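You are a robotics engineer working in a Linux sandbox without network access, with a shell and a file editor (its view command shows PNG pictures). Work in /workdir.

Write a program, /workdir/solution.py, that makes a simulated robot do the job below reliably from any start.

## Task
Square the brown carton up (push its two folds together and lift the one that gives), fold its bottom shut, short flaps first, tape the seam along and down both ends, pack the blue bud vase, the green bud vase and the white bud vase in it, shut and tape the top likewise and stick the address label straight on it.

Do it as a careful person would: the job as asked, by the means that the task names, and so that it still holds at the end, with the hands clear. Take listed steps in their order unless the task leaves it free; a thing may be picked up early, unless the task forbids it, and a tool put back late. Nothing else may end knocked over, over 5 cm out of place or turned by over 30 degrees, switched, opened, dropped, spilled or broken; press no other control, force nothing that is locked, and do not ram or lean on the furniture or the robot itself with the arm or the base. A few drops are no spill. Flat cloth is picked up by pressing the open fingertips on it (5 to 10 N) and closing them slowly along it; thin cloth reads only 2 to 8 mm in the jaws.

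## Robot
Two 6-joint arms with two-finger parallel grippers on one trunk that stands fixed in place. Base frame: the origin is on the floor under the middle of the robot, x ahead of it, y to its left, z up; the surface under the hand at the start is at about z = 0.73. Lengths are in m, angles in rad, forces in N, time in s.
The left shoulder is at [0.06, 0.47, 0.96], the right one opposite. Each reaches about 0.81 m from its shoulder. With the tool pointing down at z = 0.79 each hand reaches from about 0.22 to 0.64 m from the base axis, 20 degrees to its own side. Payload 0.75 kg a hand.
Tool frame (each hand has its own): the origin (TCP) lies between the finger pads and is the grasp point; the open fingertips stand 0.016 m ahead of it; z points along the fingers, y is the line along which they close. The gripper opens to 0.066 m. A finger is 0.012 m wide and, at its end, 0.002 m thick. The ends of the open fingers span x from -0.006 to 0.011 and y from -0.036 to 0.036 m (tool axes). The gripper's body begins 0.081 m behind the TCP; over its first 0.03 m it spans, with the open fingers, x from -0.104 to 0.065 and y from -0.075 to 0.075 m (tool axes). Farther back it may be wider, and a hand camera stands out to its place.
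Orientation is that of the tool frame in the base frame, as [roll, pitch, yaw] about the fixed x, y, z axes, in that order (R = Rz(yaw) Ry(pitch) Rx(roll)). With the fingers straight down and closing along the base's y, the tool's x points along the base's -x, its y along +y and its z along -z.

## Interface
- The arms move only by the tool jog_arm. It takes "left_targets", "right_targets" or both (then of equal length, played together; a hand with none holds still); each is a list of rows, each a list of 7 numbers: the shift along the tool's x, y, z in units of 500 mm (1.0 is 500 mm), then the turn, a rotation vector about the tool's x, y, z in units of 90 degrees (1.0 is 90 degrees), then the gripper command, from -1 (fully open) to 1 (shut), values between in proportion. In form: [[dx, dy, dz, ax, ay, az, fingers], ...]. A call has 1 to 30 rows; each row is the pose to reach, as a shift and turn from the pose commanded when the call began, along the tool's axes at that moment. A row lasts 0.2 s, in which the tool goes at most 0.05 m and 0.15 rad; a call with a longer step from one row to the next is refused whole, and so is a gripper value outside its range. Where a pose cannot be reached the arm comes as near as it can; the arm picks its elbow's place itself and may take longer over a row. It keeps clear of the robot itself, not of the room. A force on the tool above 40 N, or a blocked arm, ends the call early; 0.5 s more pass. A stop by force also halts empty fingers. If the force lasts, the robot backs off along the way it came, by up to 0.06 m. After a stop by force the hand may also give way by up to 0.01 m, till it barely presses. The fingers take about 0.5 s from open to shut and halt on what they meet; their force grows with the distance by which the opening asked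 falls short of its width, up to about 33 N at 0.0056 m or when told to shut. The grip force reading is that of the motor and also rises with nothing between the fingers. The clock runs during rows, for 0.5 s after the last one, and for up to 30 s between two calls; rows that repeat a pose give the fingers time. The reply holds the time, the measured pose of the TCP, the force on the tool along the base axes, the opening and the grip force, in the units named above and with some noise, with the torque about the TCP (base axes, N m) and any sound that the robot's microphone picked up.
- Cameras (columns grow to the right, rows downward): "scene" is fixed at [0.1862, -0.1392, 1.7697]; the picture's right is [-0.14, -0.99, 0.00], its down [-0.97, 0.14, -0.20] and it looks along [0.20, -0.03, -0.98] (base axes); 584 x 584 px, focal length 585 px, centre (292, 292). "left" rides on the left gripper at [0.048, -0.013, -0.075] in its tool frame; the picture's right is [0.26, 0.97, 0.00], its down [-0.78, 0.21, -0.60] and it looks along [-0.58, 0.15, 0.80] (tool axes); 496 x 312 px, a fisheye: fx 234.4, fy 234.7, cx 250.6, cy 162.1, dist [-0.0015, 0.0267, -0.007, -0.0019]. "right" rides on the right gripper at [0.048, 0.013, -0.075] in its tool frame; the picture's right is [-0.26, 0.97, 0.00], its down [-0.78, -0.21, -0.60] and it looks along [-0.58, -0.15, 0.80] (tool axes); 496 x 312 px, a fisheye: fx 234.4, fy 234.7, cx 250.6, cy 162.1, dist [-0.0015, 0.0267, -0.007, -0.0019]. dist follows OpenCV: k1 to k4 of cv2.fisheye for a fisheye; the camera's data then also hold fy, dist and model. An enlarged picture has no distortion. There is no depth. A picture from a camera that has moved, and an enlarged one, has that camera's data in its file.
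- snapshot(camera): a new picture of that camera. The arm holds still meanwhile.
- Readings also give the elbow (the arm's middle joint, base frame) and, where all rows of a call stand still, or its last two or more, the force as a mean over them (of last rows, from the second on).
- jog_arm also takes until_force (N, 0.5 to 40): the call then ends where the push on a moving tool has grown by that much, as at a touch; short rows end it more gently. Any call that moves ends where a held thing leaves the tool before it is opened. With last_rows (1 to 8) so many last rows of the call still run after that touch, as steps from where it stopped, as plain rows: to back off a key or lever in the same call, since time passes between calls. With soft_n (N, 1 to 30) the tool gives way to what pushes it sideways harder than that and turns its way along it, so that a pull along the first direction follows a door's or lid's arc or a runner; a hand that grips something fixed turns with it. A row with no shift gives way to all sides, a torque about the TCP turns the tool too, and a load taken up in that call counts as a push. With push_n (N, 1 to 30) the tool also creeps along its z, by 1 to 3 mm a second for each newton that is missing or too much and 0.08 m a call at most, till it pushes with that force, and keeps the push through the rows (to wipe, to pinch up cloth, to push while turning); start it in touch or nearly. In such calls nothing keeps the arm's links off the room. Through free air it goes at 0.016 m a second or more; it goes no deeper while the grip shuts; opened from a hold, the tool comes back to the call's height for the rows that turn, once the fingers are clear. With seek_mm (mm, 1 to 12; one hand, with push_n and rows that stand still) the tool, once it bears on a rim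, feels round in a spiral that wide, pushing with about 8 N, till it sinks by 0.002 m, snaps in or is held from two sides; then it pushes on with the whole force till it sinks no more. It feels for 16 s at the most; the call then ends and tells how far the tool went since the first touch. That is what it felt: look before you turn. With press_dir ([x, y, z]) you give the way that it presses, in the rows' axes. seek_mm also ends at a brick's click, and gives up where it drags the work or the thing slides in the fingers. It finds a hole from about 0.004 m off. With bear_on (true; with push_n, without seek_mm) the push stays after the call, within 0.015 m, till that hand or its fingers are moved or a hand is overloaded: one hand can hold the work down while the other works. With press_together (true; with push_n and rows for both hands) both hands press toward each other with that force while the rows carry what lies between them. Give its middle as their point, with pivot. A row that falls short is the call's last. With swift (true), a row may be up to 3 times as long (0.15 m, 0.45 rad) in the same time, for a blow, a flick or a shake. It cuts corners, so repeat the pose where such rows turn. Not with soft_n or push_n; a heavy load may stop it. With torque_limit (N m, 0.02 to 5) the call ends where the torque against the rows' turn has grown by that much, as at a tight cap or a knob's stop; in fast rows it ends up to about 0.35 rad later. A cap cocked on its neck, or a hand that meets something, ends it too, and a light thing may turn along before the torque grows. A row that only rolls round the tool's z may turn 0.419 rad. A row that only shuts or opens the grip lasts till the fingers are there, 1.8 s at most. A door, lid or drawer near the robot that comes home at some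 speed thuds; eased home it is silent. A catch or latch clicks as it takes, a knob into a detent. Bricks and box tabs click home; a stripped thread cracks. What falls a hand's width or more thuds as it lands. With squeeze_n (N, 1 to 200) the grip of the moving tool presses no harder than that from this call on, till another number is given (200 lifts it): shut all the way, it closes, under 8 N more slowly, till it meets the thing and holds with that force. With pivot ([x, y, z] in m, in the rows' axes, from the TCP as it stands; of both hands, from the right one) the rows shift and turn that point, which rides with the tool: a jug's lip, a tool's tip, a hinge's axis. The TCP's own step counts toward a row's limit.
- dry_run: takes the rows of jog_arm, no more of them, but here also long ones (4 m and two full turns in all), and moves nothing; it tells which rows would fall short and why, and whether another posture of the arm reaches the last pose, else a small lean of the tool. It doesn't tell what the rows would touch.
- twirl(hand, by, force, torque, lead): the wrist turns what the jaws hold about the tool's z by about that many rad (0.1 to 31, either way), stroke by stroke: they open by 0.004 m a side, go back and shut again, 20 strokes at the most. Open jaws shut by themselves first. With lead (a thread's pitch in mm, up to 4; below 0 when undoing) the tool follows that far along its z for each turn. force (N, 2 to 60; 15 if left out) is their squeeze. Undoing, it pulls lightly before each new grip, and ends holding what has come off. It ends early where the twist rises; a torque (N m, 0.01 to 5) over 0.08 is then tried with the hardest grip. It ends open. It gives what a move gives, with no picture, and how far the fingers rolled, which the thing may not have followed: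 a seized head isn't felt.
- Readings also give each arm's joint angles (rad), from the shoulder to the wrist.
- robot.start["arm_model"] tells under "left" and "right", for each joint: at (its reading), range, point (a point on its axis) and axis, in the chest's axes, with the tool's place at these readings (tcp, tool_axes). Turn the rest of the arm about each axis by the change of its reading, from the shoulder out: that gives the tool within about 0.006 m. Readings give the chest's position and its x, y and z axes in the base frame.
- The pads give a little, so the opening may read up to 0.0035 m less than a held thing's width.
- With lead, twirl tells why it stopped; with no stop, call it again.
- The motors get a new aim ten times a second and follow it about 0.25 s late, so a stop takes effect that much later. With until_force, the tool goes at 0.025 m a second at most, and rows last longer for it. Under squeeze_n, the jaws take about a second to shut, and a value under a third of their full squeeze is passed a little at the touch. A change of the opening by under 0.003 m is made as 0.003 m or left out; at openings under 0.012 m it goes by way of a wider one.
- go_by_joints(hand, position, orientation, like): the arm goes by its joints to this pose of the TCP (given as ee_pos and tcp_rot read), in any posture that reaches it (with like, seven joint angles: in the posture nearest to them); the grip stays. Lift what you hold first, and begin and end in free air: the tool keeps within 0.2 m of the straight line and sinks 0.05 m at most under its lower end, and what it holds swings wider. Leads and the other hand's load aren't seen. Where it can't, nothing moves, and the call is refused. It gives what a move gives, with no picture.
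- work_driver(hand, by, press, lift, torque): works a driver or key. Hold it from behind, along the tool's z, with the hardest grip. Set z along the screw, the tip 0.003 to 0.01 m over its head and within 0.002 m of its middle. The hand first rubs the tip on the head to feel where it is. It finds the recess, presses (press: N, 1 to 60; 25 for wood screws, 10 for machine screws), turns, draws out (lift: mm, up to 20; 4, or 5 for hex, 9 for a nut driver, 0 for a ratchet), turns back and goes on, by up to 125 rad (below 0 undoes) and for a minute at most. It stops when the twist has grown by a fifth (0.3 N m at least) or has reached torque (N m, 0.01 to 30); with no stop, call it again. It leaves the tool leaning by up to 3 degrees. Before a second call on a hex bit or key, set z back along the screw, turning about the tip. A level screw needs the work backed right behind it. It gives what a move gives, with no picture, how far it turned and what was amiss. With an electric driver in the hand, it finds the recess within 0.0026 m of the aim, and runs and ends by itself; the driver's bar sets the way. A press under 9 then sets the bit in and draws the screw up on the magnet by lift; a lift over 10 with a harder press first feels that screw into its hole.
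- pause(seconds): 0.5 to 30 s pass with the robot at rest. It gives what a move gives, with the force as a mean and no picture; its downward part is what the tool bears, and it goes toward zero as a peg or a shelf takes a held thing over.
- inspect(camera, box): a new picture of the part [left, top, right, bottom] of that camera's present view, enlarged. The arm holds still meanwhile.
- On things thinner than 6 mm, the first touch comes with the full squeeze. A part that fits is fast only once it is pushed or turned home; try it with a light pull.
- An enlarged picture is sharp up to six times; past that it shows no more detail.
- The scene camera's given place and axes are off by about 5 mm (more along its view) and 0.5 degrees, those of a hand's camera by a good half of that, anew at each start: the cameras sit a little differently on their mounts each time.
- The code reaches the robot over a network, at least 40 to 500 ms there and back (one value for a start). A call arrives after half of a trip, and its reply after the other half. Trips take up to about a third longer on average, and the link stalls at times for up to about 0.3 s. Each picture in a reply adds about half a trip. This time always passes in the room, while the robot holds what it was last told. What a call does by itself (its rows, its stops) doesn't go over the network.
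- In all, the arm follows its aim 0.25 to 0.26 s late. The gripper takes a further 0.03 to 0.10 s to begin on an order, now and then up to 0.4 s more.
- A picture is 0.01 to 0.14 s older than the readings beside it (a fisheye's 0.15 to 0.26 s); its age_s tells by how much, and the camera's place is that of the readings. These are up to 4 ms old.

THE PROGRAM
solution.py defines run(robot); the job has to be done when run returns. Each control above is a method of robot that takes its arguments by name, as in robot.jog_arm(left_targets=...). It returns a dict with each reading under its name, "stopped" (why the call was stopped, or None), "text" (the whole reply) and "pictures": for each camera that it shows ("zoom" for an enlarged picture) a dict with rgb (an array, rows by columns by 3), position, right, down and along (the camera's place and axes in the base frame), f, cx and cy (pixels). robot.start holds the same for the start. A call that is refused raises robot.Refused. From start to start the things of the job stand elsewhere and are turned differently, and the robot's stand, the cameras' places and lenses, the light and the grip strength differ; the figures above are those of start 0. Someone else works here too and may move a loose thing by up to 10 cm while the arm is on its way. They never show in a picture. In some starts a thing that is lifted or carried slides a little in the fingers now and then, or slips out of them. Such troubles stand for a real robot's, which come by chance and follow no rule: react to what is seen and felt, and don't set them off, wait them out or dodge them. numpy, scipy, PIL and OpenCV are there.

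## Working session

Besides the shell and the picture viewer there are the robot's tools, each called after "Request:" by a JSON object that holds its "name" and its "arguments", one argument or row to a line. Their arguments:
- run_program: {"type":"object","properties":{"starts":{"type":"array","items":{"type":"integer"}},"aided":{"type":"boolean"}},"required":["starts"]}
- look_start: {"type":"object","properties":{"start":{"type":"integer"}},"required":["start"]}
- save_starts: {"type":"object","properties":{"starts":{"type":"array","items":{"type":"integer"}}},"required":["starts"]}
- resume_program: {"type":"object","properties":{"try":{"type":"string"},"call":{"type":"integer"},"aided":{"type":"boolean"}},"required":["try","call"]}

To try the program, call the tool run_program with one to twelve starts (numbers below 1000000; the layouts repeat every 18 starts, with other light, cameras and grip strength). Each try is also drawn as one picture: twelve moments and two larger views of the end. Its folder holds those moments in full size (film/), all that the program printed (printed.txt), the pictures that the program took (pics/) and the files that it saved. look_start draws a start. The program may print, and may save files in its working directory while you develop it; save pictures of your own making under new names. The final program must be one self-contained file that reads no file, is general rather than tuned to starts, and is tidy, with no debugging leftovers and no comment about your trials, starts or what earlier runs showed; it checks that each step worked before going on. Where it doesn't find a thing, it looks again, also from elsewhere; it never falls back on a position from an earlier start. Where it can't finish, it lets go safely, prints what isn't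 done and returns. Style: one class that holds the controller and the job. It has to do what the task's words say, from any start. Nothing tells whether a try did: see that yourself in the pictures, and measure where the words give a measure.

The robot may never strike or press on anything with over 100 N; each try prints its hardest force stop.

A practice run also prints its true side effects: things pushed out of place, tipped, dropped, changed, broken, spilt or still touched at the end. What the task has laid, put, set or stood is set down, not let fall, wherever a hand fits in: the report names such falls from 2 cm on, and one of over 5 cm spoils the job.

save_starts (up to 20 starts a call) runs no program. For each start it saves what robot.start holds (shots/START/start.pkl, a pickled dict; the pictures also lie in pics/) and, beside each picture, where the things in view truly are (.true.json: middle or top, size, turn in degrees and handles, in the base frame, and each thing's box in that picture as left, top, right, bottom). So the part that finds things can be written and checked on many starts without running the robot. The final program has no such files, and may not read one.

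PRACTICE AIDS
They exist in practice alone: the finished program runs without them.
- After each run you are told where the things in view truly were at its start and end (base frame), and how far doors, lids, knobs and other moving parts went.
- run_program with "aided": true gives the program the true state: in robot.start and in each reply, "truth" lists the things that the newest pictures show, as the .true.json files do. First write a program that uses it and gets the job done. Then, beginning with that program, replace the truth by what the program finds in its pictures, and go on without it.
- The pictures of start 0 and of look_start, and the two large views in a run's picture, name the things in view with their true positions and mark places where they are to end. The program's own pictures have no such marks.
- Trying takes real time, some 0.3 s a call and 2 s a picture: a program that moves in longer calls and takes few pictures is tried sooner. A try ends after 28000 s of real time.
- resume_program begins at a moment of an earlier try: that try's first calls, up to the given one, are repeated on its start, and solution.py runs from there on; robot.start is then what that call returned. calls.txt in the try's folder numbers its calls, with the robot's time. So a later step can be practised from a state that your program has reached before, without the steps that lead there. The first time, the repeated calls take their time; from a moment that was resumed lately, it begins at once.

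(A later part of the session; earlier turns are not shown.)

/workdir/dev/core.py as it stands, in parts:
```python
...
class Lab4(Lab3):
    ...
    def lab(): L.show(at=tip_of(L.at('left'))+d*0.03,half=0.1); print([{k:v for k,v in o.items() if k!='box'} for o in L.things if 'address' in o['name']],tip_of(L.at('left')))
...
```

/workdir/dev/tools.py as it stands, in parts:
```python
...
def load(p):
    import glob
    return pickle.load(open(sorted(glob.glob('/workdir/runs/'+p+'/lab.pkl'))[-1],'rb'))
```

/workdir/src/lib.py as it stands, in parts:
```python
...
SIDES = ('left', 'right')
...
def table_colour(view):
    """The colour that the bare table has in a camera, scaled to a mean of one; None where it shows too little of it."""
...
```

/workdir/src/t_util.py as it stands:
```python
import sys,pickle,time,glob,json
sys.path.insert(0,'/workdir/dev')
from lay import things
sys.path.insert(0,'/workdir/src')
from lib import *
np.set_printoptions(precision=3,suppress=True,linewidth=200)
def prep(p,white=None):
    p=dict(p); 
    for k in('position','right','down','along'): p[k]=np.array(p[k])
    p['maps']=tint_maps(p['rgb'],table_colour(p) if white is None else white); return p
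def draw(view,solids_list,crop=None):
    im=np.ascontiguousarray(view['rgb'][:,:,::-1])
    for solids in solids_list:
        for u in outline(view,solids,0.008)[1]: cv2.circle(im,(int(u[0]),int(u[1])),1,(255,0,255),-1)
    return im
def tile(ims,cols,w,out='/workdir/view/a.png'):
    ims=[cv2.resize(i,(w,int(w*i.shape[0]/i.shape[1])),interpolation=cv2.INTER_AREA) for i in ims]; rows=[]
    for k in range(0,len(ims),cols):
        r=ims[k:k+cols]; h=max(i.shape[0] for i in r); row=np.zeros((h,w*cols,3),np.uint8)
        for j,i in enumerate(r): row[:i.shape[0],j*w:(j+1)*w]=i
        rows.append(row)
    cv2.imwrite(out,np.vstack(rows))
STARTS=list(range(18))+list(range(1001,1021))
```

```bash
cd /workdir; sed -n 255,510p dev/core.py | cut -c1-260
```

```text
    def swing(self,grips=None,near={},**goals):
        qs={}
        for s,T in goals.items():
            q=ik(s,T,near.get(s,np.array([0.5,0,1.5,0,1.2,0])))-self.off[s]; n=len(jointpath(s,self.aim[s],q,0.04,0.13)); qs[s]=[self.aim[s]+(q-self.aim[s])*(i+1)/n for i in range(n)]
        return self.drive(qs,grips)
    def box(self):
        """true pose of the carton's front wall from the truth's hinges"""
        return self.truth['brown carton']
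def true_box(things):
    """box frame: x long axis (toward the right wall), z toward the top flaps"""
    A,B=[],[]
    side={'left':(-0.10175,0,0.0445),'right':(0.10175,0,0.0445),'front':(0,0.06675,0.048),'back':(0,-0.06675,0.048)}
    for t in things:
        w=t['name'].split()
        if w[:2]!=['brown','carton'] or w[-1]=='inside': continue
        x,y,h=side['front' if len(w)==2 else w[2]]
        if w[-1]=='flap': A.append([x,y,h if w[3]=='top' else -h]); B.append(t['pivot'])
        else: A.append([x,y,0]); B.append(t['centre'])
    A,B=np.array(A),np.array(B); R=Rot.align_vectors(B-B.mean(0),A-A.mean(0))[0].as_matrix()
    return pose(B.mean(0)-R@A.mean(0),R)
def tipped(P,R,y=0): return pose(np.asarray(P)-R@[0.003,y,0.016],R)
def tip_of(T,y=0): return T[:3,3]+T[:3,:3]@[0.003,y,0.016]
def see(L,tag='',at=(0.4,-0.15,0.82),half=0.22):
    L.show(tag,at=at,half=half); B=true_box(L.things)
    print('    box',np.round(B[:3,3],3),'x',np.round(B[:3,0],2),'z',np.round(B[:3,2],2)); return B
def rep(L,tag=''):
    print(' ',tag,*[f"{s[0]} {np.round(tip_of(L.at(s)),3)} e{np.round((L.at(s)[:3,3]-L.goal(s)[:3,3])*1000).astype(int)} F{np.round(L.F[s][:3]).astype(int)}" for s in SIDES])
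Z=np.array([0,0,1.0])
def flaps(L):
    return {''.join(w[0] for w in t['name'].split()[2:]):t['now'] for t in L.things if 'now' in t}
HINGE={'left':(np.array([-1.0,0,0]),0.10175,0.0445),'right':(np.array([1.0,0,0]),0.10175,0.0445),'front':(np.array([0,1.0,0]),0.06675,0.048),'back':(np.array([0,-1.0,0]),0.06675,0.048)}
def on_flap(B,wall,ang,rho,along=0.0,out=0.00175):
    """point on the outer face of the upper flap of that wall"""
    n,d,h=HINGE[wall]; n=B[:3,:3]@n; up=B[:3,2]*np.sign(B[2,2]); a=ang*D2R
    return B[:3,3]+n*d+up*h+(up*np.cos(a)-n*np.sin(a))*rho+(n*np.cos(a)+up*np.sin(a))*out+np.cross(up,n)*along
STIFF=np.array([140,265,227,50,50,15.0])
class Lab4(Lab3):
    keep=['lead','mem','push','load']
    def __init__(self,robot,off=None,state=None):
        self.push={s:np.zeros(3) for s in SIDES}; self.load={s:None for s in SIDES}
        super().__init__(robot,off,state)
    def bend(self,s,q,F):
        J=jac(s,q); w=np.r_[F,0,0,0]
        if self.load[s] is not None:
            m,c=self.load[s]; g=Z*9.81*m; w=w+np.r_[g,np.cross(fk(s,q)[:3,:3]@c,g)]
        return J.T@w/STIFF
    def go(self,step=0.03,turn=0.11,grips=None,opt={},**goals):
        qs={}; Fs={}
        for s,G in goals.items():
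            G=G if isinstance(G,list) else [G]; p=[]; f=[]; A=self.goal(s); FA=self.push[s]
            for B in G:
                B,FB=B if isinstance(B,tuple) else (B,np.zeros(3))
                seg=self.line(A,B,step,turn); k=max(len(seg),int(np.linalg.norm(FB-FA)/5)+1)
                p+=[blend(A,B,(i+1)/k) for i in range(k)]; f+=[FA+(FB-FA)*(i+1)/k for i in range(k)]; A,FA=B,FB
            qs[s]=self.joints(s,p); Fs[s]=f
        return self.drive(qs,grips,forces=Fs,**opt)
    def drive(self,qs,grips=None,free=False,forces={},**opt):
        n=max(len(p) for p in qs.values()); P={}; run={}
        for s,p in qs.items():
            P[s]=[]; run[s]=np.zeros(6); f=forces.get(s,[np.zeros(3)])
            for i in range(n):
                q=p[min(i,len(p)-1)]; self.push[s]=f[min(i,len(f)-1)]
                d=q-self.aim[s]; run[s]=np.where(d*run[s]<0,d,run[s]+d)
                self.dir[s]=np.clip(self.dir[s]+d/0.002,-1,1); self.aim[s]=q; w=(self.dir[s]+1)/2
                P[s].append(fk(s,q+sag(s,q)+self.bend(s,q,self.push[s])+self.lead[s][0]*(1-w)+self.lead[s][1]*w))
        rows={s:[] for s in P}
        for i in range(n):
            prev={s:P[s][i-1] if i else self.cmd[s] for s in P}
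            g=np.array([gap(prev[s],P[s][i]) for s in P]).max(0); k=int(max(g[0]/0.048,g[1]/0.145))+1
            for s in P: rows[s]+=[blend(prev[s],P[s][i],(j+1)/k) for j in range(k)]
        r=self.play(rows,grips,**opt)
        if free and not r['stopped']:
            for s in qs:
                e=np.clip(self.aim[s]-self.q[s],-0.01,0.01)
                self.lead[s][0]+=e*(run[s]<-0.005); self.lead[s][1]+=e*(run[s]>0.005)
        extra=[l for l in r['text'].split('\n') if not l.startswith(('left_','right_','time','chest','left joints','right joints','stops so far'))]
        if extra: print('   >>',extra)
        return r
def top_frame(B):
    """origin: middle of the box at the height of the short hinges; x toward the near end, y toward the right arm, z up"""
    x=B[:3,0]*np.sign(B[1,0]-B[0,0]); return pose(B[:3,3]+Z*0.0445,frame(Z,x=x))
def tp(P,R,y=0): return pose(np.asarray(P)-R@[0.007,y,0.016],R)
def short(a,rho,o): a*=D2R; return 0.10175-rho*np.sin(a)+o*np.cos(a),rho*np.cos(a)+o*np.sin(a)
def long(a,rho,o): a*=D2R; return 0.06675-rho*np.sin(a)+o*np.cos(a),0.0035+rho*np.cos(a)+o*np.sin(a)
def shut(L,look=None):
    look=look or (lambda: see(L))
    F=top_frame(look()); psi=np.arctan2(F[1,0],F[0,0]); W=lambda x,y,z: F[:3,3]+F[:3,:3]@[x,y,z]; V=lambda x,y,z: F[:3,:3]@[x,y,z]
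    c=lambda a: np.cos(a*D2R); s=lambda a: np.sin(a*D2R); force=lambda a: np.interp(a,[0,25,90,135],[0,4.2,7,9])
    RL=tool(psi-np.pi-3*D2R,40*D2R,0); sy=np.sign(RL[:,1]@F[:3,1])
    def l(a,o=0.002): x,z=short(a,0.045,o); return tp(W(x,-0.009,z),RL,sy*0.034),V(-c(a),0,-s(a))*force(a)*0.7
    def r(a,o=0.003): x,z=short(a,0.042,o); return tipped(W(-x,-0.009,z),tool(psi,np.interp(a,[0,90,135],[64,66,72])*D2R,np.pi/2)),V(c(a),0,-s(a))*force(a)*0.75
    L.swing(left=shifted(l(0,0.03)[0],Z*0.06),right=shifted(r(0,0.02)[0],Z*0.05),grips=dict(left=-1,right=1),near=dict(right=np.array([0.5,0,1.5,0,1.2,-1])))
    L.air(left=l(0,0.015),right=r(0,0.015)); rep(L,'ready')
    A=np.linspace(0,98,12); L.go(left=[l(a) for a in A],right=[r(a) for a in A],step=0.012); rep(L,'in'); look()
    A=np.linspace(98,135,6); L.go(right=[r(a) for a in A],step=0.012); rep(L,'over'); look()
    x,z=short(98,0.045,0.002); Fq=l(98)[1]
    for w in(0.054,0.042,0.03):
        held=tp(W(x,-0.069+w/2,z),RL); L.go(left=(held,Fq),grips=dict(left=1-w/0.033))
    L.read(L.robot.pause(seconds=14))
    L.go(right=[r(a)[0] for a in np.linspace(135,70,6)]+[shifted(r(70)[0],Z*0.1)],step=0.02); rep(L,'narrow'); F=top_frame(look()); psi=np.arctan2(F[1,0],F[0,0])
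    RR=tool(psi-np.pi/2,45*D2R,0)
    def r(a,o=0.002,x=0.05): y,z=long(a,0.05,o); return tp(W(x,y,z),RR),V(0,-c(a),-s(a))*force(a)
    L.swing(right=shifted(r(0,0.03)[0],Z*0.06),grips=dict(right=-0.8)); L.air(right=r(0,0.015))
    A=np.linspace(0,92,13); L.go(right=[r(a) for a in A],left=[(held,Fq+V(0,c(a),0)*force(a)) for a in A],step=0.012); rep(L,'in'); look()
    L.read(L.robot.pause(seconds=8))
    brace=lambda o,f=0: (tp(W(0.05,0.0685+o,-0.012),RR),V(0,-f,0))
    L.go(right=[r(60)[0],r(20)[0],r(0,0.02),brace(0.015),brace(0.002)],step=0.015); rep(L,'brace')
    L.go(left=shifted(held,Z*0.055+V(0,0.008,0))); L.fingers('left',-1); F=top_frame(look())
    def l(a,o=0.002): y,z=long(a,np.interp(a,[0,45,90],[0.054,0.05,0.036]),o); return tp(W(0.055,-y,z),RL,-sy*0.034),V(0,c(a),-s(a))*force(a)
    L.go(left=l(0,0.004),right=brace(0),step=0.015); rep(L,'fork'); look(); a0=0
    for top in(25,50,90):
        A=np.linspace(a0,top,5); a0=top; L.go(left=[l(a) for a in A],right=[brace(0,force(a)*c(a)*(a<60)) for a in A],step=0.012); rep(L,'in'); look()
    L.go(left=(l(90)[0],-Z*18)); L.go(right=[brace(0.02),shifted(brace(0.04)[0],Z*0.08)]); rep(L,'held'); look()
def gun_pose(P,t,e):
    """upright gun: roller centre at P, travel direction t, handle raised by e degrees"""
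    x=-(np.cos(e*D2R)*t+np.sin(e*D2R)*Z); return pose(P,frame(np.cross(Z,t),x=x))
def others(L):
    for t in L.things:
        if 'carton' not in t['name'] and 'vase' not in t['name'] and 'label' not in t['name']: print('     ',{k:v for k,v in t.items() if k not in('box',)})
def true_gun(L,guess):
    from scipy.optimize import least_squares
    g=[t for t in L.things if t['name']=='red tape gun']
    if not g: return None
    g=g[0]
    def T(v): return pose(guess[:3,3]+v[:3],rot(v[3:])@guess[:3,:3])
    def f(v):
        G=T(v); x=G[:3,0]; r=[G[:3]@[-0.1415,0.051,0,1]-g['centre'],G[:3]@[-0.2345,0.0335,0,1]-g['handles'][0],[0.1*(np.arccos(G[2,2])-g['tilt']*D2R)],0.002*v[3:],[0.1*(x[1]*np.cos(g['yaw']*D2R)-x[0]*np.sin(g['yaw']*D2R))]]
        h=np.abs(G[2,:3])@[0.307,0.125,0.058]; r.append([0.5*(h-g['foot_top_z'][1]+g['foot_top_z'][0])])
        return np.concatenate(r)
    return T(min((least_squares(f,np.r_[0,0,0,guess[:3,1]*a]) for a in(0.01,0.3,-0.3)),key=lambda r:r.cost).x)
def gunrep(L,F=None,tag=''):
    G0=L.at('right')@inv(L.mem['H']); G=true_gun(L,G0)
    if G is None: print('    gun unseen'); return
    D=inv(G0)@G; print('    gun',tag,'slip deg',np.round(np.degrees(rotvec(D[:3,:3])),1),'roller err',np.round(D[:3,3]*1000).astype(int),'roller',np.round((inv(F)@G)[:3,3] if F is not None else G[:3,3],3),'open',L.open['right'],'Fr',np.round(L.F['right'][:3]),
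    return G
def taping(L):
    F=L.mem.get('F'); 
    if F is None: F=L.mem['F']=top_frame(see(L))
    t=F[:3,0]; W=lambda x,y,z: F[:3,3]+F[:3,:3]@[x,y,z]; V=lambda x,y,z: F[:3,:3]@[x,y,z]
    def g(x,z,e,fx=0,fz=0,y=0): return gun_pose(W(x,y,z),t,e)@L.mem['H'],V(fx,0,fz)
    def look(x,half=0.15):
        L.zoom_at(W(x,0,0),half)
        try: B=inv(F)@true_box(L.things); print('   box',np.round(B[:3,3],3),'yaw',round(np.degrees(np.arctan(B[1,0]/B[0,0])),1),'tilt',round(np.degrees(np.arccos(min(1,abs(B[2,2])))),1),{k:v for k,v in flaps(L).items() if k in('bbf','fbf')},end='')
        except Exception: pass
        gunrep(L,F); [print(o) for o in L.things if 'tape' in o['name'] and 'gun' not in o['name']]
    return F,W,V,g,look
def take_gun(L,F,yaw=9*D2R,centre=(0.424,-0.506,0.759),pitch=57):
    t=F[:3,0]; W=lambda x,y,z: F[:3,3]+F[:3,:3]@[x,y,z]; psi=np.arctan2(t[1],t[0])
    G=pose(np.array(centre)-rz(yaw)@[-0.1415,0.051,0],rz(yaw))
    H=pose([-0.185,0.0335,-0.009],tool(0,pitch*D2R,np.pi)); T=G@H; L.mem['H']=H; L.mem['home']=G
    near=dict(right=np.array([0,0,2,2.0,0.4,0.5]))
    L.swing(right=shifted(T,Z*0.12),grips=dict(right=-0.6),near=near)
    L.air(right=shifted(T,Z*0.04)); L.air(right=T); L.fingers('right',1); print(L.q['right'])
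    def hang(tag):
        L.snap('right'); g=[o for o in L.things if o['name']=='red tape gun']
        if not g: L.show(at=L.at('right')[:3,3],half=0.25)
        G=gunrep(L,tag=tag); D=inv(G)@L.at('right'); print('      TCP in gun',np.round(D[:3,3],4),'tilt',np.degrees(np.arcsin(D[0,2]))); return D
    L.load['right']=(0.4,inv(H)[:3]@[-0.11,0.04,0,1])
    L.go(right=shifted(T,Z*0.12),step=0.012); hang('up')
    p=T[:3,3]+[0.04,0,0.3]; U=gun_pose(W(-0.12,0.14,-0.02),t,90)@H
    L.go(right=[pose(p,tool(a,90*D2R,np.pi)) for a in np.linspace(yaw,psi+np.pi/2,5)]+[U])
    L.mem['H']=H=hang('upright'); L.load['right']=(0.4,inv(H)[:3]@[-0.11,0.04,0,1])
def tape_run(L,F,W,V,g,look):
    t=F[:3,0]; psi=np.arctan2(t[1],t[0])
    for z in(-0.031,-0.012):
        L.go(right=[g(-0.124,z,108),g(-0.116,z,108),g(-0.1155,z,108,6,-3)],step=0.005); look(-0.1,0.12); L.go(right=g(-0.124,z,108),step=0.01)
    L.go(right=[g(-0.124,0.028,100),g(-0.097,0.028,88),g(-0.097,0.019,85),g(-0.097,0.017,85,0,-5)],step=0.008); look(-0.1,0.12)
    L.go(right=[g(-0.09,0.017,85,4,-5),g(0.0,0.017,80,4,-5)],step=0.008); look(0)
    T=L.goal('left'); RL=tool(psi+130*D2R,38*D2R,0); P=W(0.03,-0.05,0.005)
    L.go(left=[shifted(T,Z*0.01),shifted(T,Z*0.025+V(0.01,0,0)),shifted(T,Z*0.025+V(0.02,-0.07,0)),tp(P+Z*0.02,RL)],grips=dict(left=-0.2)); look(0)
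    L.go(left=[tp(P,RL),(tp(P,RL),-Z*14)],step=0.01); rep(L)
    L.go(right=[g(0.095,0.017,55,4,-5)],step=0.008); look(0.05)
    L.go(right=[g(0.1,0.024,50),g(0.122,0.018,40),g(0.122,-0.008,32),g(0.116,-0.008,32),g(0.1155,-0.008,32,-6,-3)],step=0.006); look(0.08,0.1)
    L.go(right=[g(0.1155,-0.04,30,-6,-5)],step=0.005); look(0.08,0.1)
    L.go(right=[g(0.125,-0.04,30),g(0.19,0.04,45)],step=0.012); look(0.08,0.1)
    L.go(left=[tp(P+Z*0.02,RL),tp(P+Z*0.08+V(0,-0.1,0),RL)]); look(0)
def put_gun(L,F,W,V,g,look):
    t=F[:3,0]; psi=np.arctan2(t[1],t[0]); H=L.mem['H']; G=L.mem['home']; T=G@H; yaw=np.arctan2(G[1,0],G[0,0]); p=T[:3,3]+[0.04,0,0.3]
    L.go(right=[g(0.12,0.06,70,y=0.03),g(-0.05,0.03,90,y=0.14)]+[pose(p,tool(a,90*D2R,np.pi)) for a in np.linspace(psi+np.pi/2,yaw,5)]+[shifted(T,Z*0.12)])
    L.air(right=shifted(T,Z*0.03)); L.snap('right'); gunrep(L,tag='over')
    L.go(right=T,step=0.005); L.snap('right'); gunrep(L,tag='down')
    L.load['right']=None; L.go(right=T); L.fingers('right',-0.6); L.go(right=shifted(T,Z*0.12)); L.snap('right'); print([o for o in L.things if 'gun' in o['name']])
def flip2(L,N=10):
    F=top_frame(see(L)); R0=F[:3,:3]; n=R0[:,1]; c=F[:3,3].copy(); psi=np.arctan2(R0[1,0],R0[0,0])
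    RL=tool(psi+118*D2R,40*D2R,0)
    def both(f,h,o=0,force=0):
        R=R0@ry(f*np.pi); b=np.interp(f,[0,0.5,1],[40,-20,-40])*D2R; p=np.r_[c[:2],h]
        Rr=frame(-n*np.cos(b)-R[:,2]*np.sin(b),y=-R[:,0])
        return (tp(p-n*(0.0685+o),RL),n*force),(tipped(p+n*(0.0685+o+0.002),Rr),-n*force)
    def go(steps,**k): P=[both(*a) for a in steps]; return L.go(left=[p[0] for p in P],right=[p[1] for p in P],**k)
    l,r=both(0,0.834,0.04)
    L.swing(left=shifted(l[0],Z*0.05),right=shifted(r[0],Z*0.1),grips=dict(left=1,right=0.45),near=dict(right=np.array([0.1,0.5,2.4,2,1,0.5])))
    l,r=both(0,0.834,0.012); L.air(left=l[0],right=r[0]); rep(L); print(L.q['right'])
    go([(0,0.834,0),(0,0.834,0,N)],step=0.004); rep(L); see(L)
    go([(0,0.86,0,N),(0.08,0.892,0,N)],step=0.012); rep(L); see(L)
    go([(f,0.895,0,N) for f in np.linspace(0.1,0.5,8)],step=0.012); rep(L); see(L)
    go([(f,0.895,0,N) for f in np.linspace(0.5,0.9,8)]+[(1,0.86,0,N)],step=0.012); rep(L); see(L)
    go([(1,0.79,0,N)],step=0.006); rep(L); see(L)
    go([(1,0.79,0,0),(1,0.79,0.03,0),(1,0.88,0.06)],step=0.008); rep(L); see(L)
def wall_tip(P,R): return pose(np.asarray(P)-R@[-0.001,0,0.016],R)
def flip2(L,N=7,y=-0.005,z=0.803):
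    F=top_frame(see(L)); R0=F[:3,:3]; t=R0[:,0]; c=(F[:3,3]+y*R0[:,1])[:2]; psi=np.arctan2(R0[1,0],R0[0,0])
    RL=tool(psi-np.pi-12*D2R,48*D2R,0); RR=tool(psi-32*D2R,50*D2R,0)
    def both(h,o=0,force=0,w=0):
        p=np.r_[c,h]+w*R0[:,1]; return (wall_tip(p+t*(0.1035+o),RL),-t*force),(wall_tip(p-t*(0.1035+o),RR),t*force)
    def go(steps,**k): P=[both(*a) for a in steps]; return L.go(left=[p[0] for p in P],right=[p[1] for p in P],**k)
    l,r=both(z+0.06,0.03)
    L.swing(left=l[0],right=r[0],grips=dict(left=1,right=1),near=dict(right=np.array([0.3,0.8,1.3,1,1.8,-2]))); print(L.q)
    l,r=both(z+0.01,0.022); L.air(left=l[0],right=r[0]); rep(L)
    l,r=both(z,0.012); L.air(left=l[0],right=r[0]); rep(L)
    go([(z,0),(z,0,N)],step=0.004); rep(L); see(L); L.snap('left'); L.snap('right')
    go([(z+0.015,0,N,0.015),(z+0.055,0,N,0.005)],step=0.004); L.read(L.robot.pause(seconds=2)); rep(L); see(L)
    go([(0.845,0,N,-0.01),(0.82,0,N,0.015)],step=0.005); rep(L); see(L)
    go([(0.82,0,0,0.015),(0.82,0.02,0,0.015),(0.9,0.025,0,0.02)],step=0.008); rep(L); see(L)
def vases(L):
    return [t for t in L.things if t['name']=='bud vase']
def vrep(L,F=None):
    for t in vases(L): print('      vase',np.round((inv(F)@np.r_[t['centre'],1])[:3],3) if F is not None else t['centre'],'tilt',t['tilt'],t['foot_top_z'])
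def pack(L,depth=0.013):
    F=top_frame(see(L)); psi=np.arctan2(F[1,0],F[0,0]); L.show(at=[0.37,0.1,0.78],half=0.2); vs=[np.array(t['centre']) for t in vases(L)]; print(vs)
    vs.sort(key=lambda v:v[1]); relay=np.array([0.33,-0.02,0.73])
    L.swing(right=pose([0.36,-0.3,1.0],down(0.5)),left=pose([0.34,0.1,0.98],down(-0.8)),grips=dict(left=-0.5,right=-0.5))
    H=lambda R: pose([0,0,0.07+0.016-depth],R)
    for k,(v,slot,lean,cam) in enumerate(zip(vs,[(0.055,0.0),(-0.01,0.03),(-0.01,-0.03)],[(-12,-4),(0,-8),(0,8)],[-1,-1,1])):
        T=pose(np.r_[v[:2],0.742])@H(down(-0.8))
        L.air(left=shifted(T,Z*0.07),grips=dict(left=-0.5)); L.air(left=shifted(T,Z*0.025)); L.snap('left'); L.air(left=T); L.fingers('left',1,squeeze_n=15); print('open',L.open['left'],L.last['left_grasp_force']); L.snap('left')
        U=pose(relay)@H(down(-0.8))
        L.go(left=[shifted(T,Z*0.09),shifted(U,Z*0.09)]); L.air(left=shifted(U,Z*0.02)); L.show(at=relay,half=0.15); vrep(L); L.go(left=shifted(U,-Z*0.001),step=0.006); L.fingers('left',-0.5)
        L.go(left=[shifted(U,Z*0.07),pose([0.34,0.15,0.95],down(-0.8))]); L.show(at=relay,half=0.15); vrep(L)
        v=min((np.array(t['centre']) for t in vases(L)),key=lambda p:np.linalg.norm(p-relay))
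        Rb=frame(-Z,x=F[:3,1]*cam); T=pose(np.r_[v[:2],0.73])@H(Rb)
        near=dict(right=np.array([1.0,0,1.5,0,1.2,0]))
        L.swing(right=shifted(T,Z*0.12),grips=dict(right=-0.5),near=near); print(L.q['right'])
        L.air(right=shifted(T,Z*0.025)); L.snap('right'); L.air(right=T); L.fingers('right',1,squeeze_n=15); print('open',L.open['right'],L.last['right_grasp_force']); L.snap('right')
        Rl=rot(F[:3,:3]@np.radians([-lean[1],lean[0],0])); base=(F@[slot[0],slot[1],0,1])[:3]; base[2]=0.7375+0.022*np.sin(np.hypot(*lean)*D2R)
        U=pose(base,Rl)@H(Rb); mid=pose(np.r_[F[:2,3],0.91])@H(Rb)
        L.go(right=[shifted(T,Z*0.08),pose(np.r_[T[:2,3]*0.7+mid[:2,3]*0.3,mid[2,3]],Rb),mid]); L.air(right=shifted(U,Z*0.08+0.5*np.r_[F[:2,3]-base[:2],0])); L.air(right=shifted(U,Z*0.055)); L.snap('right')
        L.go(right=U,step=0.01); rep(L); L.snap('right'); vrep(L,F); L.fingers('right',-0.2); L.go(right=[shifted(U,Z*0.03),shifted(U,Z*0.11),pose([0.3,-0.35,1.0],Rb)])
        B=see(L,half=0.13); vrep(L,F)
def shove(L,site,psi1,N=6,z=0.785):
    F=top_frame(see(L)); c0=F[:2,3]; psi0=np.arctan2(F[1,0],F[0,0])
    def both(f,h,o=0,force=0):
        psi=psi0+(psi1-psi0)*f; t=rz(psi)[:,0]; p=np.r_[c0+(np.array(site)-c0)*f,h]
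        return (wall_tip(p+t*(0.1035+o),tool(psi-np.pi-12*D2R,48*D2R,0)),-t*force),(wall_tip(p-t*(0.1035+o),tool(psi-32*D2R,50*D2R,0)),t*force)
    def go(steps,**k): P=[both(*a) for a in steps]; return L.go(left=[p[0] for p in P],right=[p[1] for p in P],**k)
    l,r=both(0,z+0.02,0.02); L.air(left=l[0],right=r[0])
    l,r=both(0,z,0.012); L.air(left=l[0],right=r[0]); rep(L)
    go([(0,z,0),(0,z,0,N)],step=0.004); go([(1,z,0,N)],step=0.008); rep(L)
    go([(1,z,0,0),(1,z,0.025),(1,0.93,0.03)],step=0.015); see(L)
def label_grab(L,skew=-20):
    L.show(at=[0.54,0.1,0.8],half=0.12); t=L.truth['address label']; a=(t['yaw']+90)*D2R; d=rz(a)[:,0]; P=np.array(t['centre'])-d*0.041
    R=tool(a+skew*D2R,32*D2R,-np.pi/2); T=pose(P-R[:,2]*0.016,R); h=rz(a+skew*D2R)[:,0]
    L.swing(left=shifted(T,Z*0.08-h*0.04),grips=dict(left=0.1),near=dict(left=np.array([0.9,0.3,1.8,0.5,0.5,-1.5]))); print(L.q['left'])
    L.air(left=shifted(T,-h*0.04)); L.air(left=shifted(T,-h*0.02)); L.snap('left'); L.air(left=T); L.snap('left'); L.fingers('left',1); L.snap('left'); print(L.open)
    def lab(): L.show(at=tip_of(L.at('left'))+d*0.03,half=0.1); print([{k:v for k,v in o.items() if k!='box'} for o in L.things if 'address' in o['name']],tip_of(L.at('left')))
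    lab(); L.go(left=shifted(T,Z*0.02-d*0.02),step=0.008); lab(); L.go(left=shifted(T,Z*0.08-d*0.09),step=0.015); lab(); L.snap('left')
```

```bash
cd /workdir; sed -n 135,254p dev/core.py | cut -c1-240; cat dev/lay.py | head -30
```

```text
    if c.get('model')=='fisheye':
        td=np.hypot(x,y)+1e-12; t=td.copy(); k=c['dist']
        for _ in range(8): t=td/(1+k[0]*t**2+k[1]*t**4+k[2]*t**6+k[3]*t**8)
        x,y,z=np.sin(t)*x/td,np.sin(t)*y/td,np.cos(t)
    d=np.outer(x,c['right'])+np.outer(y,c['down'])+np.outer(z,c['along'])
    return d/np.linalg.norm(d,axis=1,keepdims=True)
def on_plane(c,uv,z):
    d=rays(c,uv); return c['position']+d*((z-c['position'][2])/d[:,2])[:,None]
BODY=np.array([[x,y,z] for x in(-0.104,0.065) for y in(-0.04,0.04) for z in(-0.07,-0.13)]+[[x,y,-0.085] for x in(-0.04,0.04) for y in(-0.075,0.075)]+[[0,y,0.016] for y in(-0.036,0.036)])
def lowest(T): return (BODY@T[:3,:3].T+T[:3,3])[:,2].min()
def ok(s,T,near,m=0.1):
    q=ik(s,T,near)
    return None if q is None or (q<QMIN+m).any() or (q>QMAX-m).any() else q
def jointpath(s,q0,q1,step=0.03,turn=0.12):
    n=1
    while True:
        P=[fk(s,q0+(q1-q0)*i/n) for i in range(n+1)]
        g=np.array([gap(a,b) for a,b in zip(P,P[1:])])
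        if g[:,0].max()<=step and g[:,1].max()<=turn: return P[1:]
        n+=1
FRICTION=np.array([0.0025,0.018,0.008,0.0035,0.004,0.0035])
def sag(s,q):
    T,P,A=chain(s,q); g=np.array([0,0,-1.0])
    tq=lambda j,c: np.dot(A[j],np.cross(c,g))
    u,f,h=P[2]-P[1],P[4]-P[2],T[:3,2]*HAND
    return np.array([0,tq(1,-0.068*u-0.034*f-0.035*h),tq(2,-0.02*f-0.008*h),tq(3,-0.055*h),tq(4,-0.04*h),0])
def tool(heading,pitch,roll=0.0):
    """tool pointing toward heading, pitched below the horizontal; roll 0 = camera underneath"""
    return rz(heading)@ry(np.pi/2+pitch)@rz(roll)
D2R=np.pi/180
class Lab2(Lab):
    def __init__(self,robot,off=None,state=None):
        super().__init__(robot)
        self.off=off or {s:np.zeros(6) for s in SIDES}
        self.aim={s:self.q[s].copy() for s in SIDES}; self.dir={s:np.zeros(6) for s in SIDES}
        self.cmd={s:fk(s,self.q[s]+sag(s,self.q[s])) for s in SIDES}
        self.scene=robot.start['pictures'].get('scene'); self.calls=0
        if state: self.__dict__.update(pickle.load(open(state,'rb')))
    def mark(self,name):
        self.read(self.robot.pause(seconds=0.5))
        pickle.dump({k:getattr(self,k) for k in('off','aim','dir','cmd','grip','scene','truth')+tuple(getattr(self,'keep',()))},open(name+'.pkl','wb')); print('MARK',name,self.last['time'])
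    def at(self,s): return fk(s,self.q[s]+self.off[s])
    def goal(self,s): return fk(s,self.aim[s]+self.off[s])
    def joints(self,s,path):
        out=[]; q=self.aim[s]+self.off[s]
        for T in path:
            n=ik(s,T,q)
            if n is None or (n-self.off[s]<QMIN).any() or (n-self.off[s]>QMAX).any(): raise RuntimeError(f'{s} cannot reach {T[:3,3]} {n}')
            q=n; out.append(q-self.off[s])
        return out
    def drive(self,qs,grips=None,**opt):
        n=max(len(p) for p in qs.values()); P={}
        for s,p in qs.items():
            P[s]=[]
            for q in list(p)+[p[-1]]*(n-len(p)):
                self.dir[s]=np.clip(self.dir[s]+(q-self.aim[s])/0.003,-1,1); self.aim[s]=q
                P[s].append(fk(s,q+sag(s,q)+FRICTION*self.dir[s]))
        rows={s:[] for s in P}
        for i in range(n):
            prev={s:P[s][i-1] if i else self.cmd[s] for s in P}
            g=np.array([gap(prev[s],P[s][i]) for s in P]).max(0); k=int(max(g[0]/0.048,g[1]/0.145))+1
            for s in P: rows[s]+=[blend(prev[s],P[s][i],(j+1)/k) for j in range(k)]
        r=self.play(rows,grips,**opt)
        extra=[l for l in r['text'].split('\n') if not l.startswith(('left_','right_','time','chest','left joints','right joints'))]
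        if extra: print('   >>',extra)
        return r
    def stopped(self,r,sides):
        for s in sides:
            self.aim[s]=self.q[s].copy(); self.dir[s]*=0; self.cmd[s]=self.T[s].copy()
    def go(self,step=0.03,turn=0.11,grips=None,opt={},**goals):
        qs={}
        for s,G in goals.items():
            G=G if isinstance(G,list) else [G]; p=[]; A=self.goal(s)
            for B in G: p+=self.line(A,B,step,turn); A=B
            qs[s]=self.joints(s,p)
        return self.drive(qs,grips,**opt)
    def swing(self,grips=None,**goals):
        qs={}
        for s,T in goals.items():
            q=ik(s,T,np.array([0.5,0,1.5,0,1.2,0]))-self.off[s]; n=len(jointpath(s,self.aim[s],q,0.04,0.13)); qs[s]=[self.aim[s]+(q-self.aim[s])*(i+1)/n for i in range(n)]
        return self.drive(qs,grips)
    def err(self,s,tag=''):
        print(f'  {tag} {s} at',np.round(self.at(s)[:3,3],4),'err mm',np.round((self.at(s)[:3,3]-self.goal(s)[:3,3])*1000,1),'F',np.round(self.F[s][:3]),'open',self.open[s])
    def show(self,tag='',cam='scene',at=None,half=0.2):
        self.zoom_at(at,half,tag) if at is not None else self.snap(cam,tag)
        o=[]
        for t in sorted(self.things,key=lambda t:t['name']):
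            n=t['name']
            if 'now' in t: o.append(''.join(w[0] for w in n.split()[2:])+'=%.3g'%t['now'])
            elif n in('brown carton','red tape gun') or 'tape' in n: o.append(f"{n} {t.get('centre')} yaw {t.get('yaw')} tilt {t.get('tilt')};")
        print(f"[{self.time}] {tag}:",' '.join(o))
OFF8={'left':np.radians([0,0.7,-0.8,-0.9,1.3,-2.4]),'right':np.radians([-1.2,-0.6,0.2,2.2,1.7,-0.1])}
class Lab3(Lab2):
    """Lab2 with leads learnt per joint and direction on free moves"""
    keep=['lead','mem']
    def __init__(self,robot,off=None,state=None):
        self.lead={s:np.array([-FRICTION,FRICTION]) for s in SIDES}; self.mem={}
        super().__init__(robot,off,state)
    def drive(self,qs,grips=None,free=False,**opt):
        n=max(len(p) for p in qs.values()); P={}; run={}
        for s,p in qs.items():
            P[s]=[]; run[s]=np.zeros(6)
            for q in list(p)+[p[-1]]*(n-len(p)):
                d=q-self.aim[s]; run[s]=np.where(d*run[s]<0,d,run[s]+d)
                self.dir[s]=np.clip(self.dir[s]+d/0.002,-1,1); self.aim[s]=q; w=(self.dir[s]+1)/2
                P[s].append(fk(s,q+sag(s,q)+self.lead[s][0]*(1-w)+self.lead[s][1]*w))
        rows={s:[] for s in P}
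        for i in range(n):
            prev={s:P[s][i-1] if i else self.cmd[s] for s in P}
            g=np.array([gap(prev[s],P[s][i]) for s in P]).max(0); k=int(max(g[0]/0.048,g[1]/0.145))+1
            for s in P: rows[s]+=[blend(prev[s],P[s][i],(j+1)/k) for j in range(k)]
        r=self.play(rows,grips,**opt)
        if free and not r['stopped']:
            for s in qs:
                e=np.clip(self.aim[s]-self.q[s],-0.01,0.01)
                self.lead[s][0]+=e*(run[s]<-0.005); self.lead[s][1]+=e*(run[s]>0.005)
        extra=[l for l in r['text'].split('\n') if not l.startswith(('left_','right_','time','chest','left joints','right joints','stops so far'))]
        if extra: print('   >>',extra)
        return r
    def air(self,**k): return self.go(opt=dict(free=True),**k)
import json,glob,sys,numpy as np,cv2
sys.path.insert(0,'/workdir/dev')
from core import *
def things(s):
    out={}; vs=[]
    for f in glob.glob(f'/workdir/shots/{s}/pics/*.true.json'):
        for t in json.load(open(f))['things']:
            if t['name']=='bud vase':
                if not any(np.allclose(t['centre'],v['centre'],atol=0.003) for v in vs): vs.append(t)
            else: out[t['name']]=t
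    out['vases']=vs
    if 'brown carton' not in out:
        w=out['brown carton left wall']; ax=np.array(w['axis']); yaw=np.degrees(np.arctan2(ax[0],-ax[1])); 
        b=out['brown carton back wall']; d=np.array(b['pivot'])-w['pivot']; yaw=np.degrees(np.arctan2(d[1],d[0]))
        out['brown carton']=dict(centre=list(np.round(np.array(b['pivot'])-rz(np.radians(yaw))@[0.2294,0,0],3)),yaw=round(yaw))
    return out
if __name__=='__main__':
    ims=[]
    for s in range(18):
        T=things(s); S=300
        im=np.full((190,345,3),255,np.uint8)
        px=lambda p:(int((0.4-p[1])*S),int((0.8-p[0])*S))
        def rect(c,yaw,x0,x1,y0,y1,col):
            R=rz(np.radians(yaw))[:2,:2]
            cv2.polylines(im,[np.array([px(np.array(c[:2])+R@p) for p in([x0,y0],[x1,y0],[x1,y1],[x0,y1])])],True,col,1,cv2.LINE_AA)
        for r in(0.6,0.73): cv2.circle(im,px((0.06,0.47)),int(r*S),(255,180,180),1,cv2.LINE_AA)
        cv2.circle(im,px((0.06,-0.47)),int(0.6*S),(180,180,255),1,cv2.LINE_AA)
        c=T['brown carton']; rect(c['centre'],c['yaw'],-0.1,0.23,-0.113,0.113,(0,90,160)); rect(c['centre'],c['yaw'],-0.1,0.1,-0.048,0.048,(0,90,160))
        for n in('vase board','label feeder','red tape gun'):
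            if n in T: t=T[n]; rect(t['centre'],t['yaw'],-t['size'][0]/2,t['size'][0]/2,-t['size'][1]/2,t['size'][1]/2,(0,0,0))
```

View /workdir/start0/pics/000_scene.png

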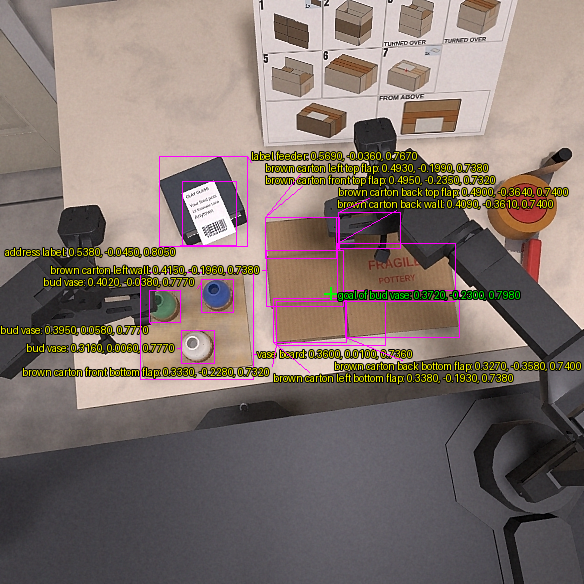

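```bash
cd /workdir; sed -n 30,60p dev/lay.py; python3 dev/lay.py | tail -20; ls view | head -30; ls runs | tail -8
```

```text
            if n in T: t=T[n]; rect(t['centre'],t['yaw'],-t['size'][0]/2,t['size'][0]/2,-t['size'][1]/2,t['size'][1]/2,(0,0,0))
        for v in T['vases']: cv2.circle(im,px(v['centre']),8,(0,140,0),1,cv2.LINE_AA)
        cv2.putText(im,str(s),(5,20),0,0.6,(0,0,0),2); cv2.rectangle(im,(0,0),(344,189),(200,200,200),1)
        ims.append(im)
        A=np.array(c['centre'])+rz(np.radians(c['yaw']))@[-0.1,0,0]
        print(s,'carton',c['centre'][:2],c['yaw'],'A dist to Lsh %.3f'%np.hypot(A[0]-.06,A[1]-.47),'nearest vase to A %.3f'%min([np.hypot(*(A-v['centre'])[:2]) for v in T['vases']] or [9]),len(T['vases']),sorted(k for k in T if 'carton' not in k))
    cv2.imwrite('/workdir/view/a.png',np.vstack([np.hstack(ims[i:i+3]) for i in range(0,18,3)]))
0 carton [0.414, -0.231] -92.0 A dist to Lsh 0.699 nearest vase to A 0.094 3 ['address label', 'label feeder', 'vase board', 'vases']
1 carton [np.float64(0.467), np.float64(-0.209)] -123 A dist to Lsh 0.753 nearest vase to A 0.274 3 ['address label', 'label feeder', 'vase board', 'vases']
2 carton [0.481, -0.206] -89.0 A dist to Lsh 0.712 nearest vase to A 0.141 3 ['address label', 'label feeder', 'vase board', 'vases']
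3 carton [np.float64(0.487), np.float64(-0.258)] -109 A dist to Lsh 0.783 nearest vase to A 0.162 3 ['address label', 'red tape gun', 'vase board', 'vases']
4 carton [0.471, -0.28] -113.0 A dist to Lsh 0.797 nearest vase to A 0.157 3 ['address label', 'label feeder', 'vase board', 'vases']
5 carton [0.393, -0.125] -96.0 A dist to Lsh 0.603 nearest vase to A 0.160 3 ['address label', 'label feeder', 'vase board', 'vases']
6 carton [np.float64(0.494), np.float64(-0.195)] -99 A dist to Lsh 0.723 nearest vase to A 0.198 3 ['address label', 'label feeder', 'red tape gun', 'vase board', 'vases']
7 carton [np.float64(0.394), np.float64(-0.246)] -107 A dist to Lsh 0.719 nearest vase to A 0.140 3 ['address label', 'leaflet', 'red tape gun', 'vase board', 'vases']
8 carton [0.401, -0.127] -82.0 A dist to Lsh 0.596 nearest vase to A 0.158 3 ['address label', 'label feeder', 'vase board', 'vases']
9 carton [0.46, -0.075] -104.0 A dist to Lsh 0.617 nearest vase to A 0.173 3 ['address label', 'label feeder', 'vase board', 'vases']
10 carton [0.365, -0.179] -77.0 A dist to Lsh 0.620 nearest vase to A 0.194 3 ['address label', 'label feeder', 'vase board', 'vases']
11 carton [0.388, -0.334] -63.0 A dist to Lsh 0.769 nearest vase to A 0.258 3 ['address label', 'label feeder', 'vase board', 'vases']
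12 carton [0.361, -0.284] -46.0 A dist to Lsh 0.720 nearest vase to A 0.207 3 ['address label', 'label feeder', 'vase board', 'vases']
13 carton [0.443, -0.182] -98.0 A dist to Lsh 0.681 nearest vase to A 0.150 3 ['address label', 'label feeder', 'vase board', 'vases']
14 carton [np.float64(0.482), np.float64(-0.207)] -85 A dist to Lsh 0.710 nearest vase to A 0.153 3 ['address label', 'label feeder', 'vase board', 'vases']
15 carton [0.435, -0.218] -91.0 A dist to Lsh 0.698 nearest vase to A 0.193 3 ['address label', 'label feeder', 'vase board', 'vases']
16 carton [0.457, -0.114] -125.0 A dist to Lsh 0.677 nearest vase to A 0.196 3 ['address label', 'label feeder', 'vase board', 'vases']
17 carton [np.float64(0.48), np.float64(-0.243)] -77 A dist to Lsh 0.733 nearest vase to A 0.255 3 ['address label', 'label feeder', 'vase board', 'vases']
a.png
b.png
m0.png
m1.png
m2.png
058_start8
059_start8
060_start8
061_start8
062_start8
063_start8
064_start8
066_start8
```

View /workdir/view/a.png

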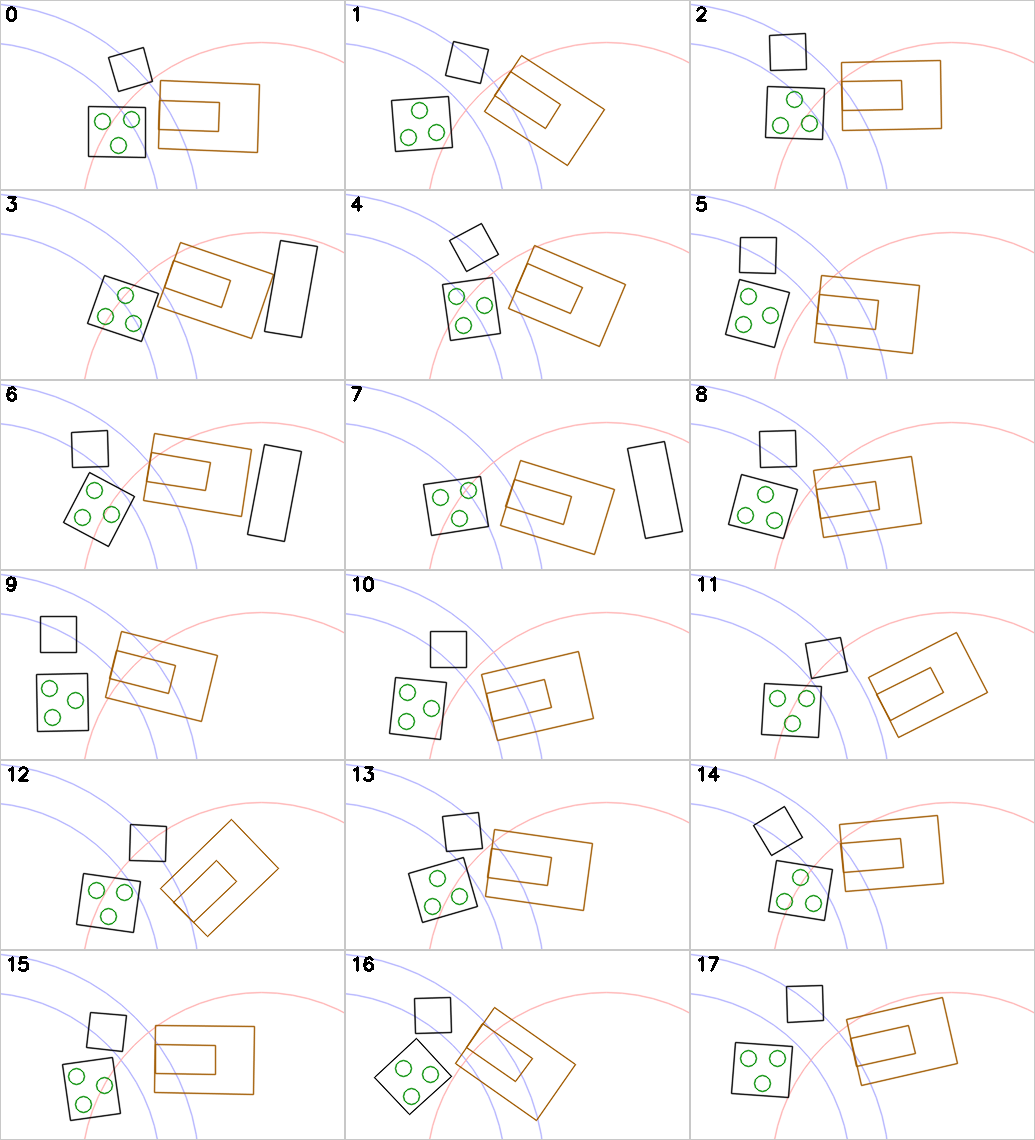

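```bash
cd /workdir/src; cat > t2.py <<'EOF'
from t_util import *
import lib
D=pickle.load(open('../runs/064_start8/lab.pkl','rb'))
P=D['pics']; print([(p['cam'],p['tag']) for p in P if p['tag']=='carton' or p['cam'].startswith('scene')][:40])
p=[p for p in P if p['tag']=='carton'][0]; print(p.keys()); 
for t in p['truth']:
    if t['name']=='brown carton' or 'wall' in t['name']: print(t)
views=[]
for p in P:
    if p['tag']=='carton' and p['cam'] in SIDES:
        for k in('position','right','down','along'): p[k]=np.array(p[k])
        print(p['cam'],table_colour(p),p['q'][p['cam']])
        views.append(p)
tile([v['rgb'][:,:,::-1] for v in views[::2]],4,300)
EOF
python3 t2.py
```

```text
[('scene', ''), ('scenez', ''), ('left', 'carton'), ('left', 'carton'), ('left', 'carton'), ('left', 'carton'), ('left', 'carton'), ('left', 'carton'), ('left', 'carton'), ('left', 'carton'), ('left', 'carton'), ('left', 'carton'), ('left', 'carton'), ('left', 'carton'), ('left', 'carton'), ('left', 'carton'), ('left', 'carton'), ('left', 'carton'), ('right', 'carton'), ('right', 'carton'), ('right', 'carton'), ('right', 'carton'), ('right', 'carton'), ('right', 'carton'), ('right', 'carton'), ('right', 'carton'), ('right', 'carton'), ('right', 'carton'), ('right', 'carton'), ('right', 'carton'), ('right', 'carton'), ('right', 'carton'), ('right', 'carton'), ('right', 'carton'), ('scenez', '')]
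dict_keys(['position', 'right', 'down', 'along', 'f', 'cx', 'cy', 'fy', 'dist', 'model', 'age_s', 'rgb', 'tag', 'cam', 'T', 'q', 'truth', 'dir', 'aim', 'open'])
{'name': 'brown carton', 'centre': [0.401, -0.127, 0.732], 'size': [0.2, 0.096, 0.004], 'yaw': -82.0, 'tilt': 0, 'foot_top_z': [0.73, 0.733]}
{'name': 'brown carton left wall', 'centre': [0.396, -0.092, 0.738], 'moves': 'turns', 'axis': [-0.99, -0.14, 0.0], 'pivot': [0.405, -0.156, 0.738], 'now': 2.0, 'shut_open': [90.0, 0.0]}
{'name': 'brown carton back wall', 'centre': [0.42, -0.255, 0.74], 'moves': 'turns', 'axis': [-0.99, -0.14, 0.0], 'pivot': [0.434, -0.354, 0.738], 'now': 178.0, 'shut_open': [90.0, 0.0]}
left [1.095 0.999 0.905] [1.103 0.658 1.131 0.12  0.927 0.515]
left [1.105 0.995 0.9  ] [ 1.29   0.733  1.183 -1.079  0.812 -0.077]
left [1.105 0.995 0.9  ] [ 1.335  0.696  1.23  -0.873  1.037 -0.024]
left [1.104 0.996 0.9  ] [ 1.187  0.702  1.014 -0.007  0.85   1.592]
left [1.105 0.996 0.9  ] [ 1.285  0.803  0.995 -0.948  1.028 -0.126]
left [1.105 0.996 0.899] [ 0.974  0.96   0.517 -0.175  1.311 -0.321]
left [1.104 0.996 0.9  ] [ 0.981  0.836  1.012 -0.545  0.595 -0.827]
left [1.103 0.995 0.902] [ 0.922  0.934  0.536  0.29   1.295 -2.264]
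left [1.104 0.996 0.9  ] [ 1.241  0.681  1.257 -0.37   0.487  2.086]
left [1.104 0.996 0.9  ] [ 1.243  0.942  0.485 -0.206  1.539  1.66 ]
left [1.1   0.997 0.903] [0.885 0.49  1.85  1.915 0.435 0.922]
left [1.104 0.996 0.901] [ 1.077  0.853  0.773 -0.248  0.953 -1.127]
left [1.104 0.996 0.9  ] [1.054 0.665 1.183 0.12  0.805 1.337]
left [1.104 0.996 0.901] [ 0.927  0.81   1.169  1.037  0.3   -2.749]
left [1.104 0.996 0.9  ] [ 1.218  0.827  0.794 -0.03   1.187  1.669]
left [1.104 0.996 0.901] [ 1.154  0.586  1.517 -1.196  0.48  -1.637]
right [1.027 1.015 0.958] [ 1.1   -0.003  2.107 -0.471  0.867  1.281]
right [1.024 1.014 0.961] [ 0.26   0.367  1.566  0.204  1.285 -1.936]
right [1.027 1.014 0.958] [ 0.74  -0.075  2.155 -0.202  0.785  0.597]
right [1.027 1.014 0.958] [0.946 0.543 1.281 0.117 1.335 1.389]
right [1.023 1.014 0.963] [ 0.461  0.864  0.667  0.159  1.737 -2.241]
right [1.029 1.014 0.957] [0.92  0.307 1.672 0.016 1.136 2.773]
right [1.028 1.015 0.957] [ 0.845  0.353  1.477 -0.061  1.262  1.646]
right [1.026 1.015 0.96 ] [ 0.098  0.265  1.92   0.625  1.342 -0.695]
right [1.029 1.015 0.956] [ 0.298 -0.164  2.571  1.621  0.548 -0.546]
right [1.023 1.015 0.961] [ 0.33   0.538  1.318  0.147  1.443 -1.58 ]
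right [1.026 1.015 0.959] [ 0.553 -0.021  2.023  0.22   1.038 -1.112]
right [1.02  1.014 0.966] [0.393 0.534 1.567 0.995 1.517 0.988]
right [1.023 1.015 0.963] [ 0.442  0.759  0.929  0.379  1.393 -2.229]
right [1.023 1.014 0.962] [0.457 0.134 2.108 1.484 0.628 1.194]
right [1.025 1.014 0.961] [0.309 0.527 1.531 0.726 1.204 1.251]
right [1.025 1.015 0.96 ] [0.375 0.251 1.89  0.661 0.726 1.836]
```

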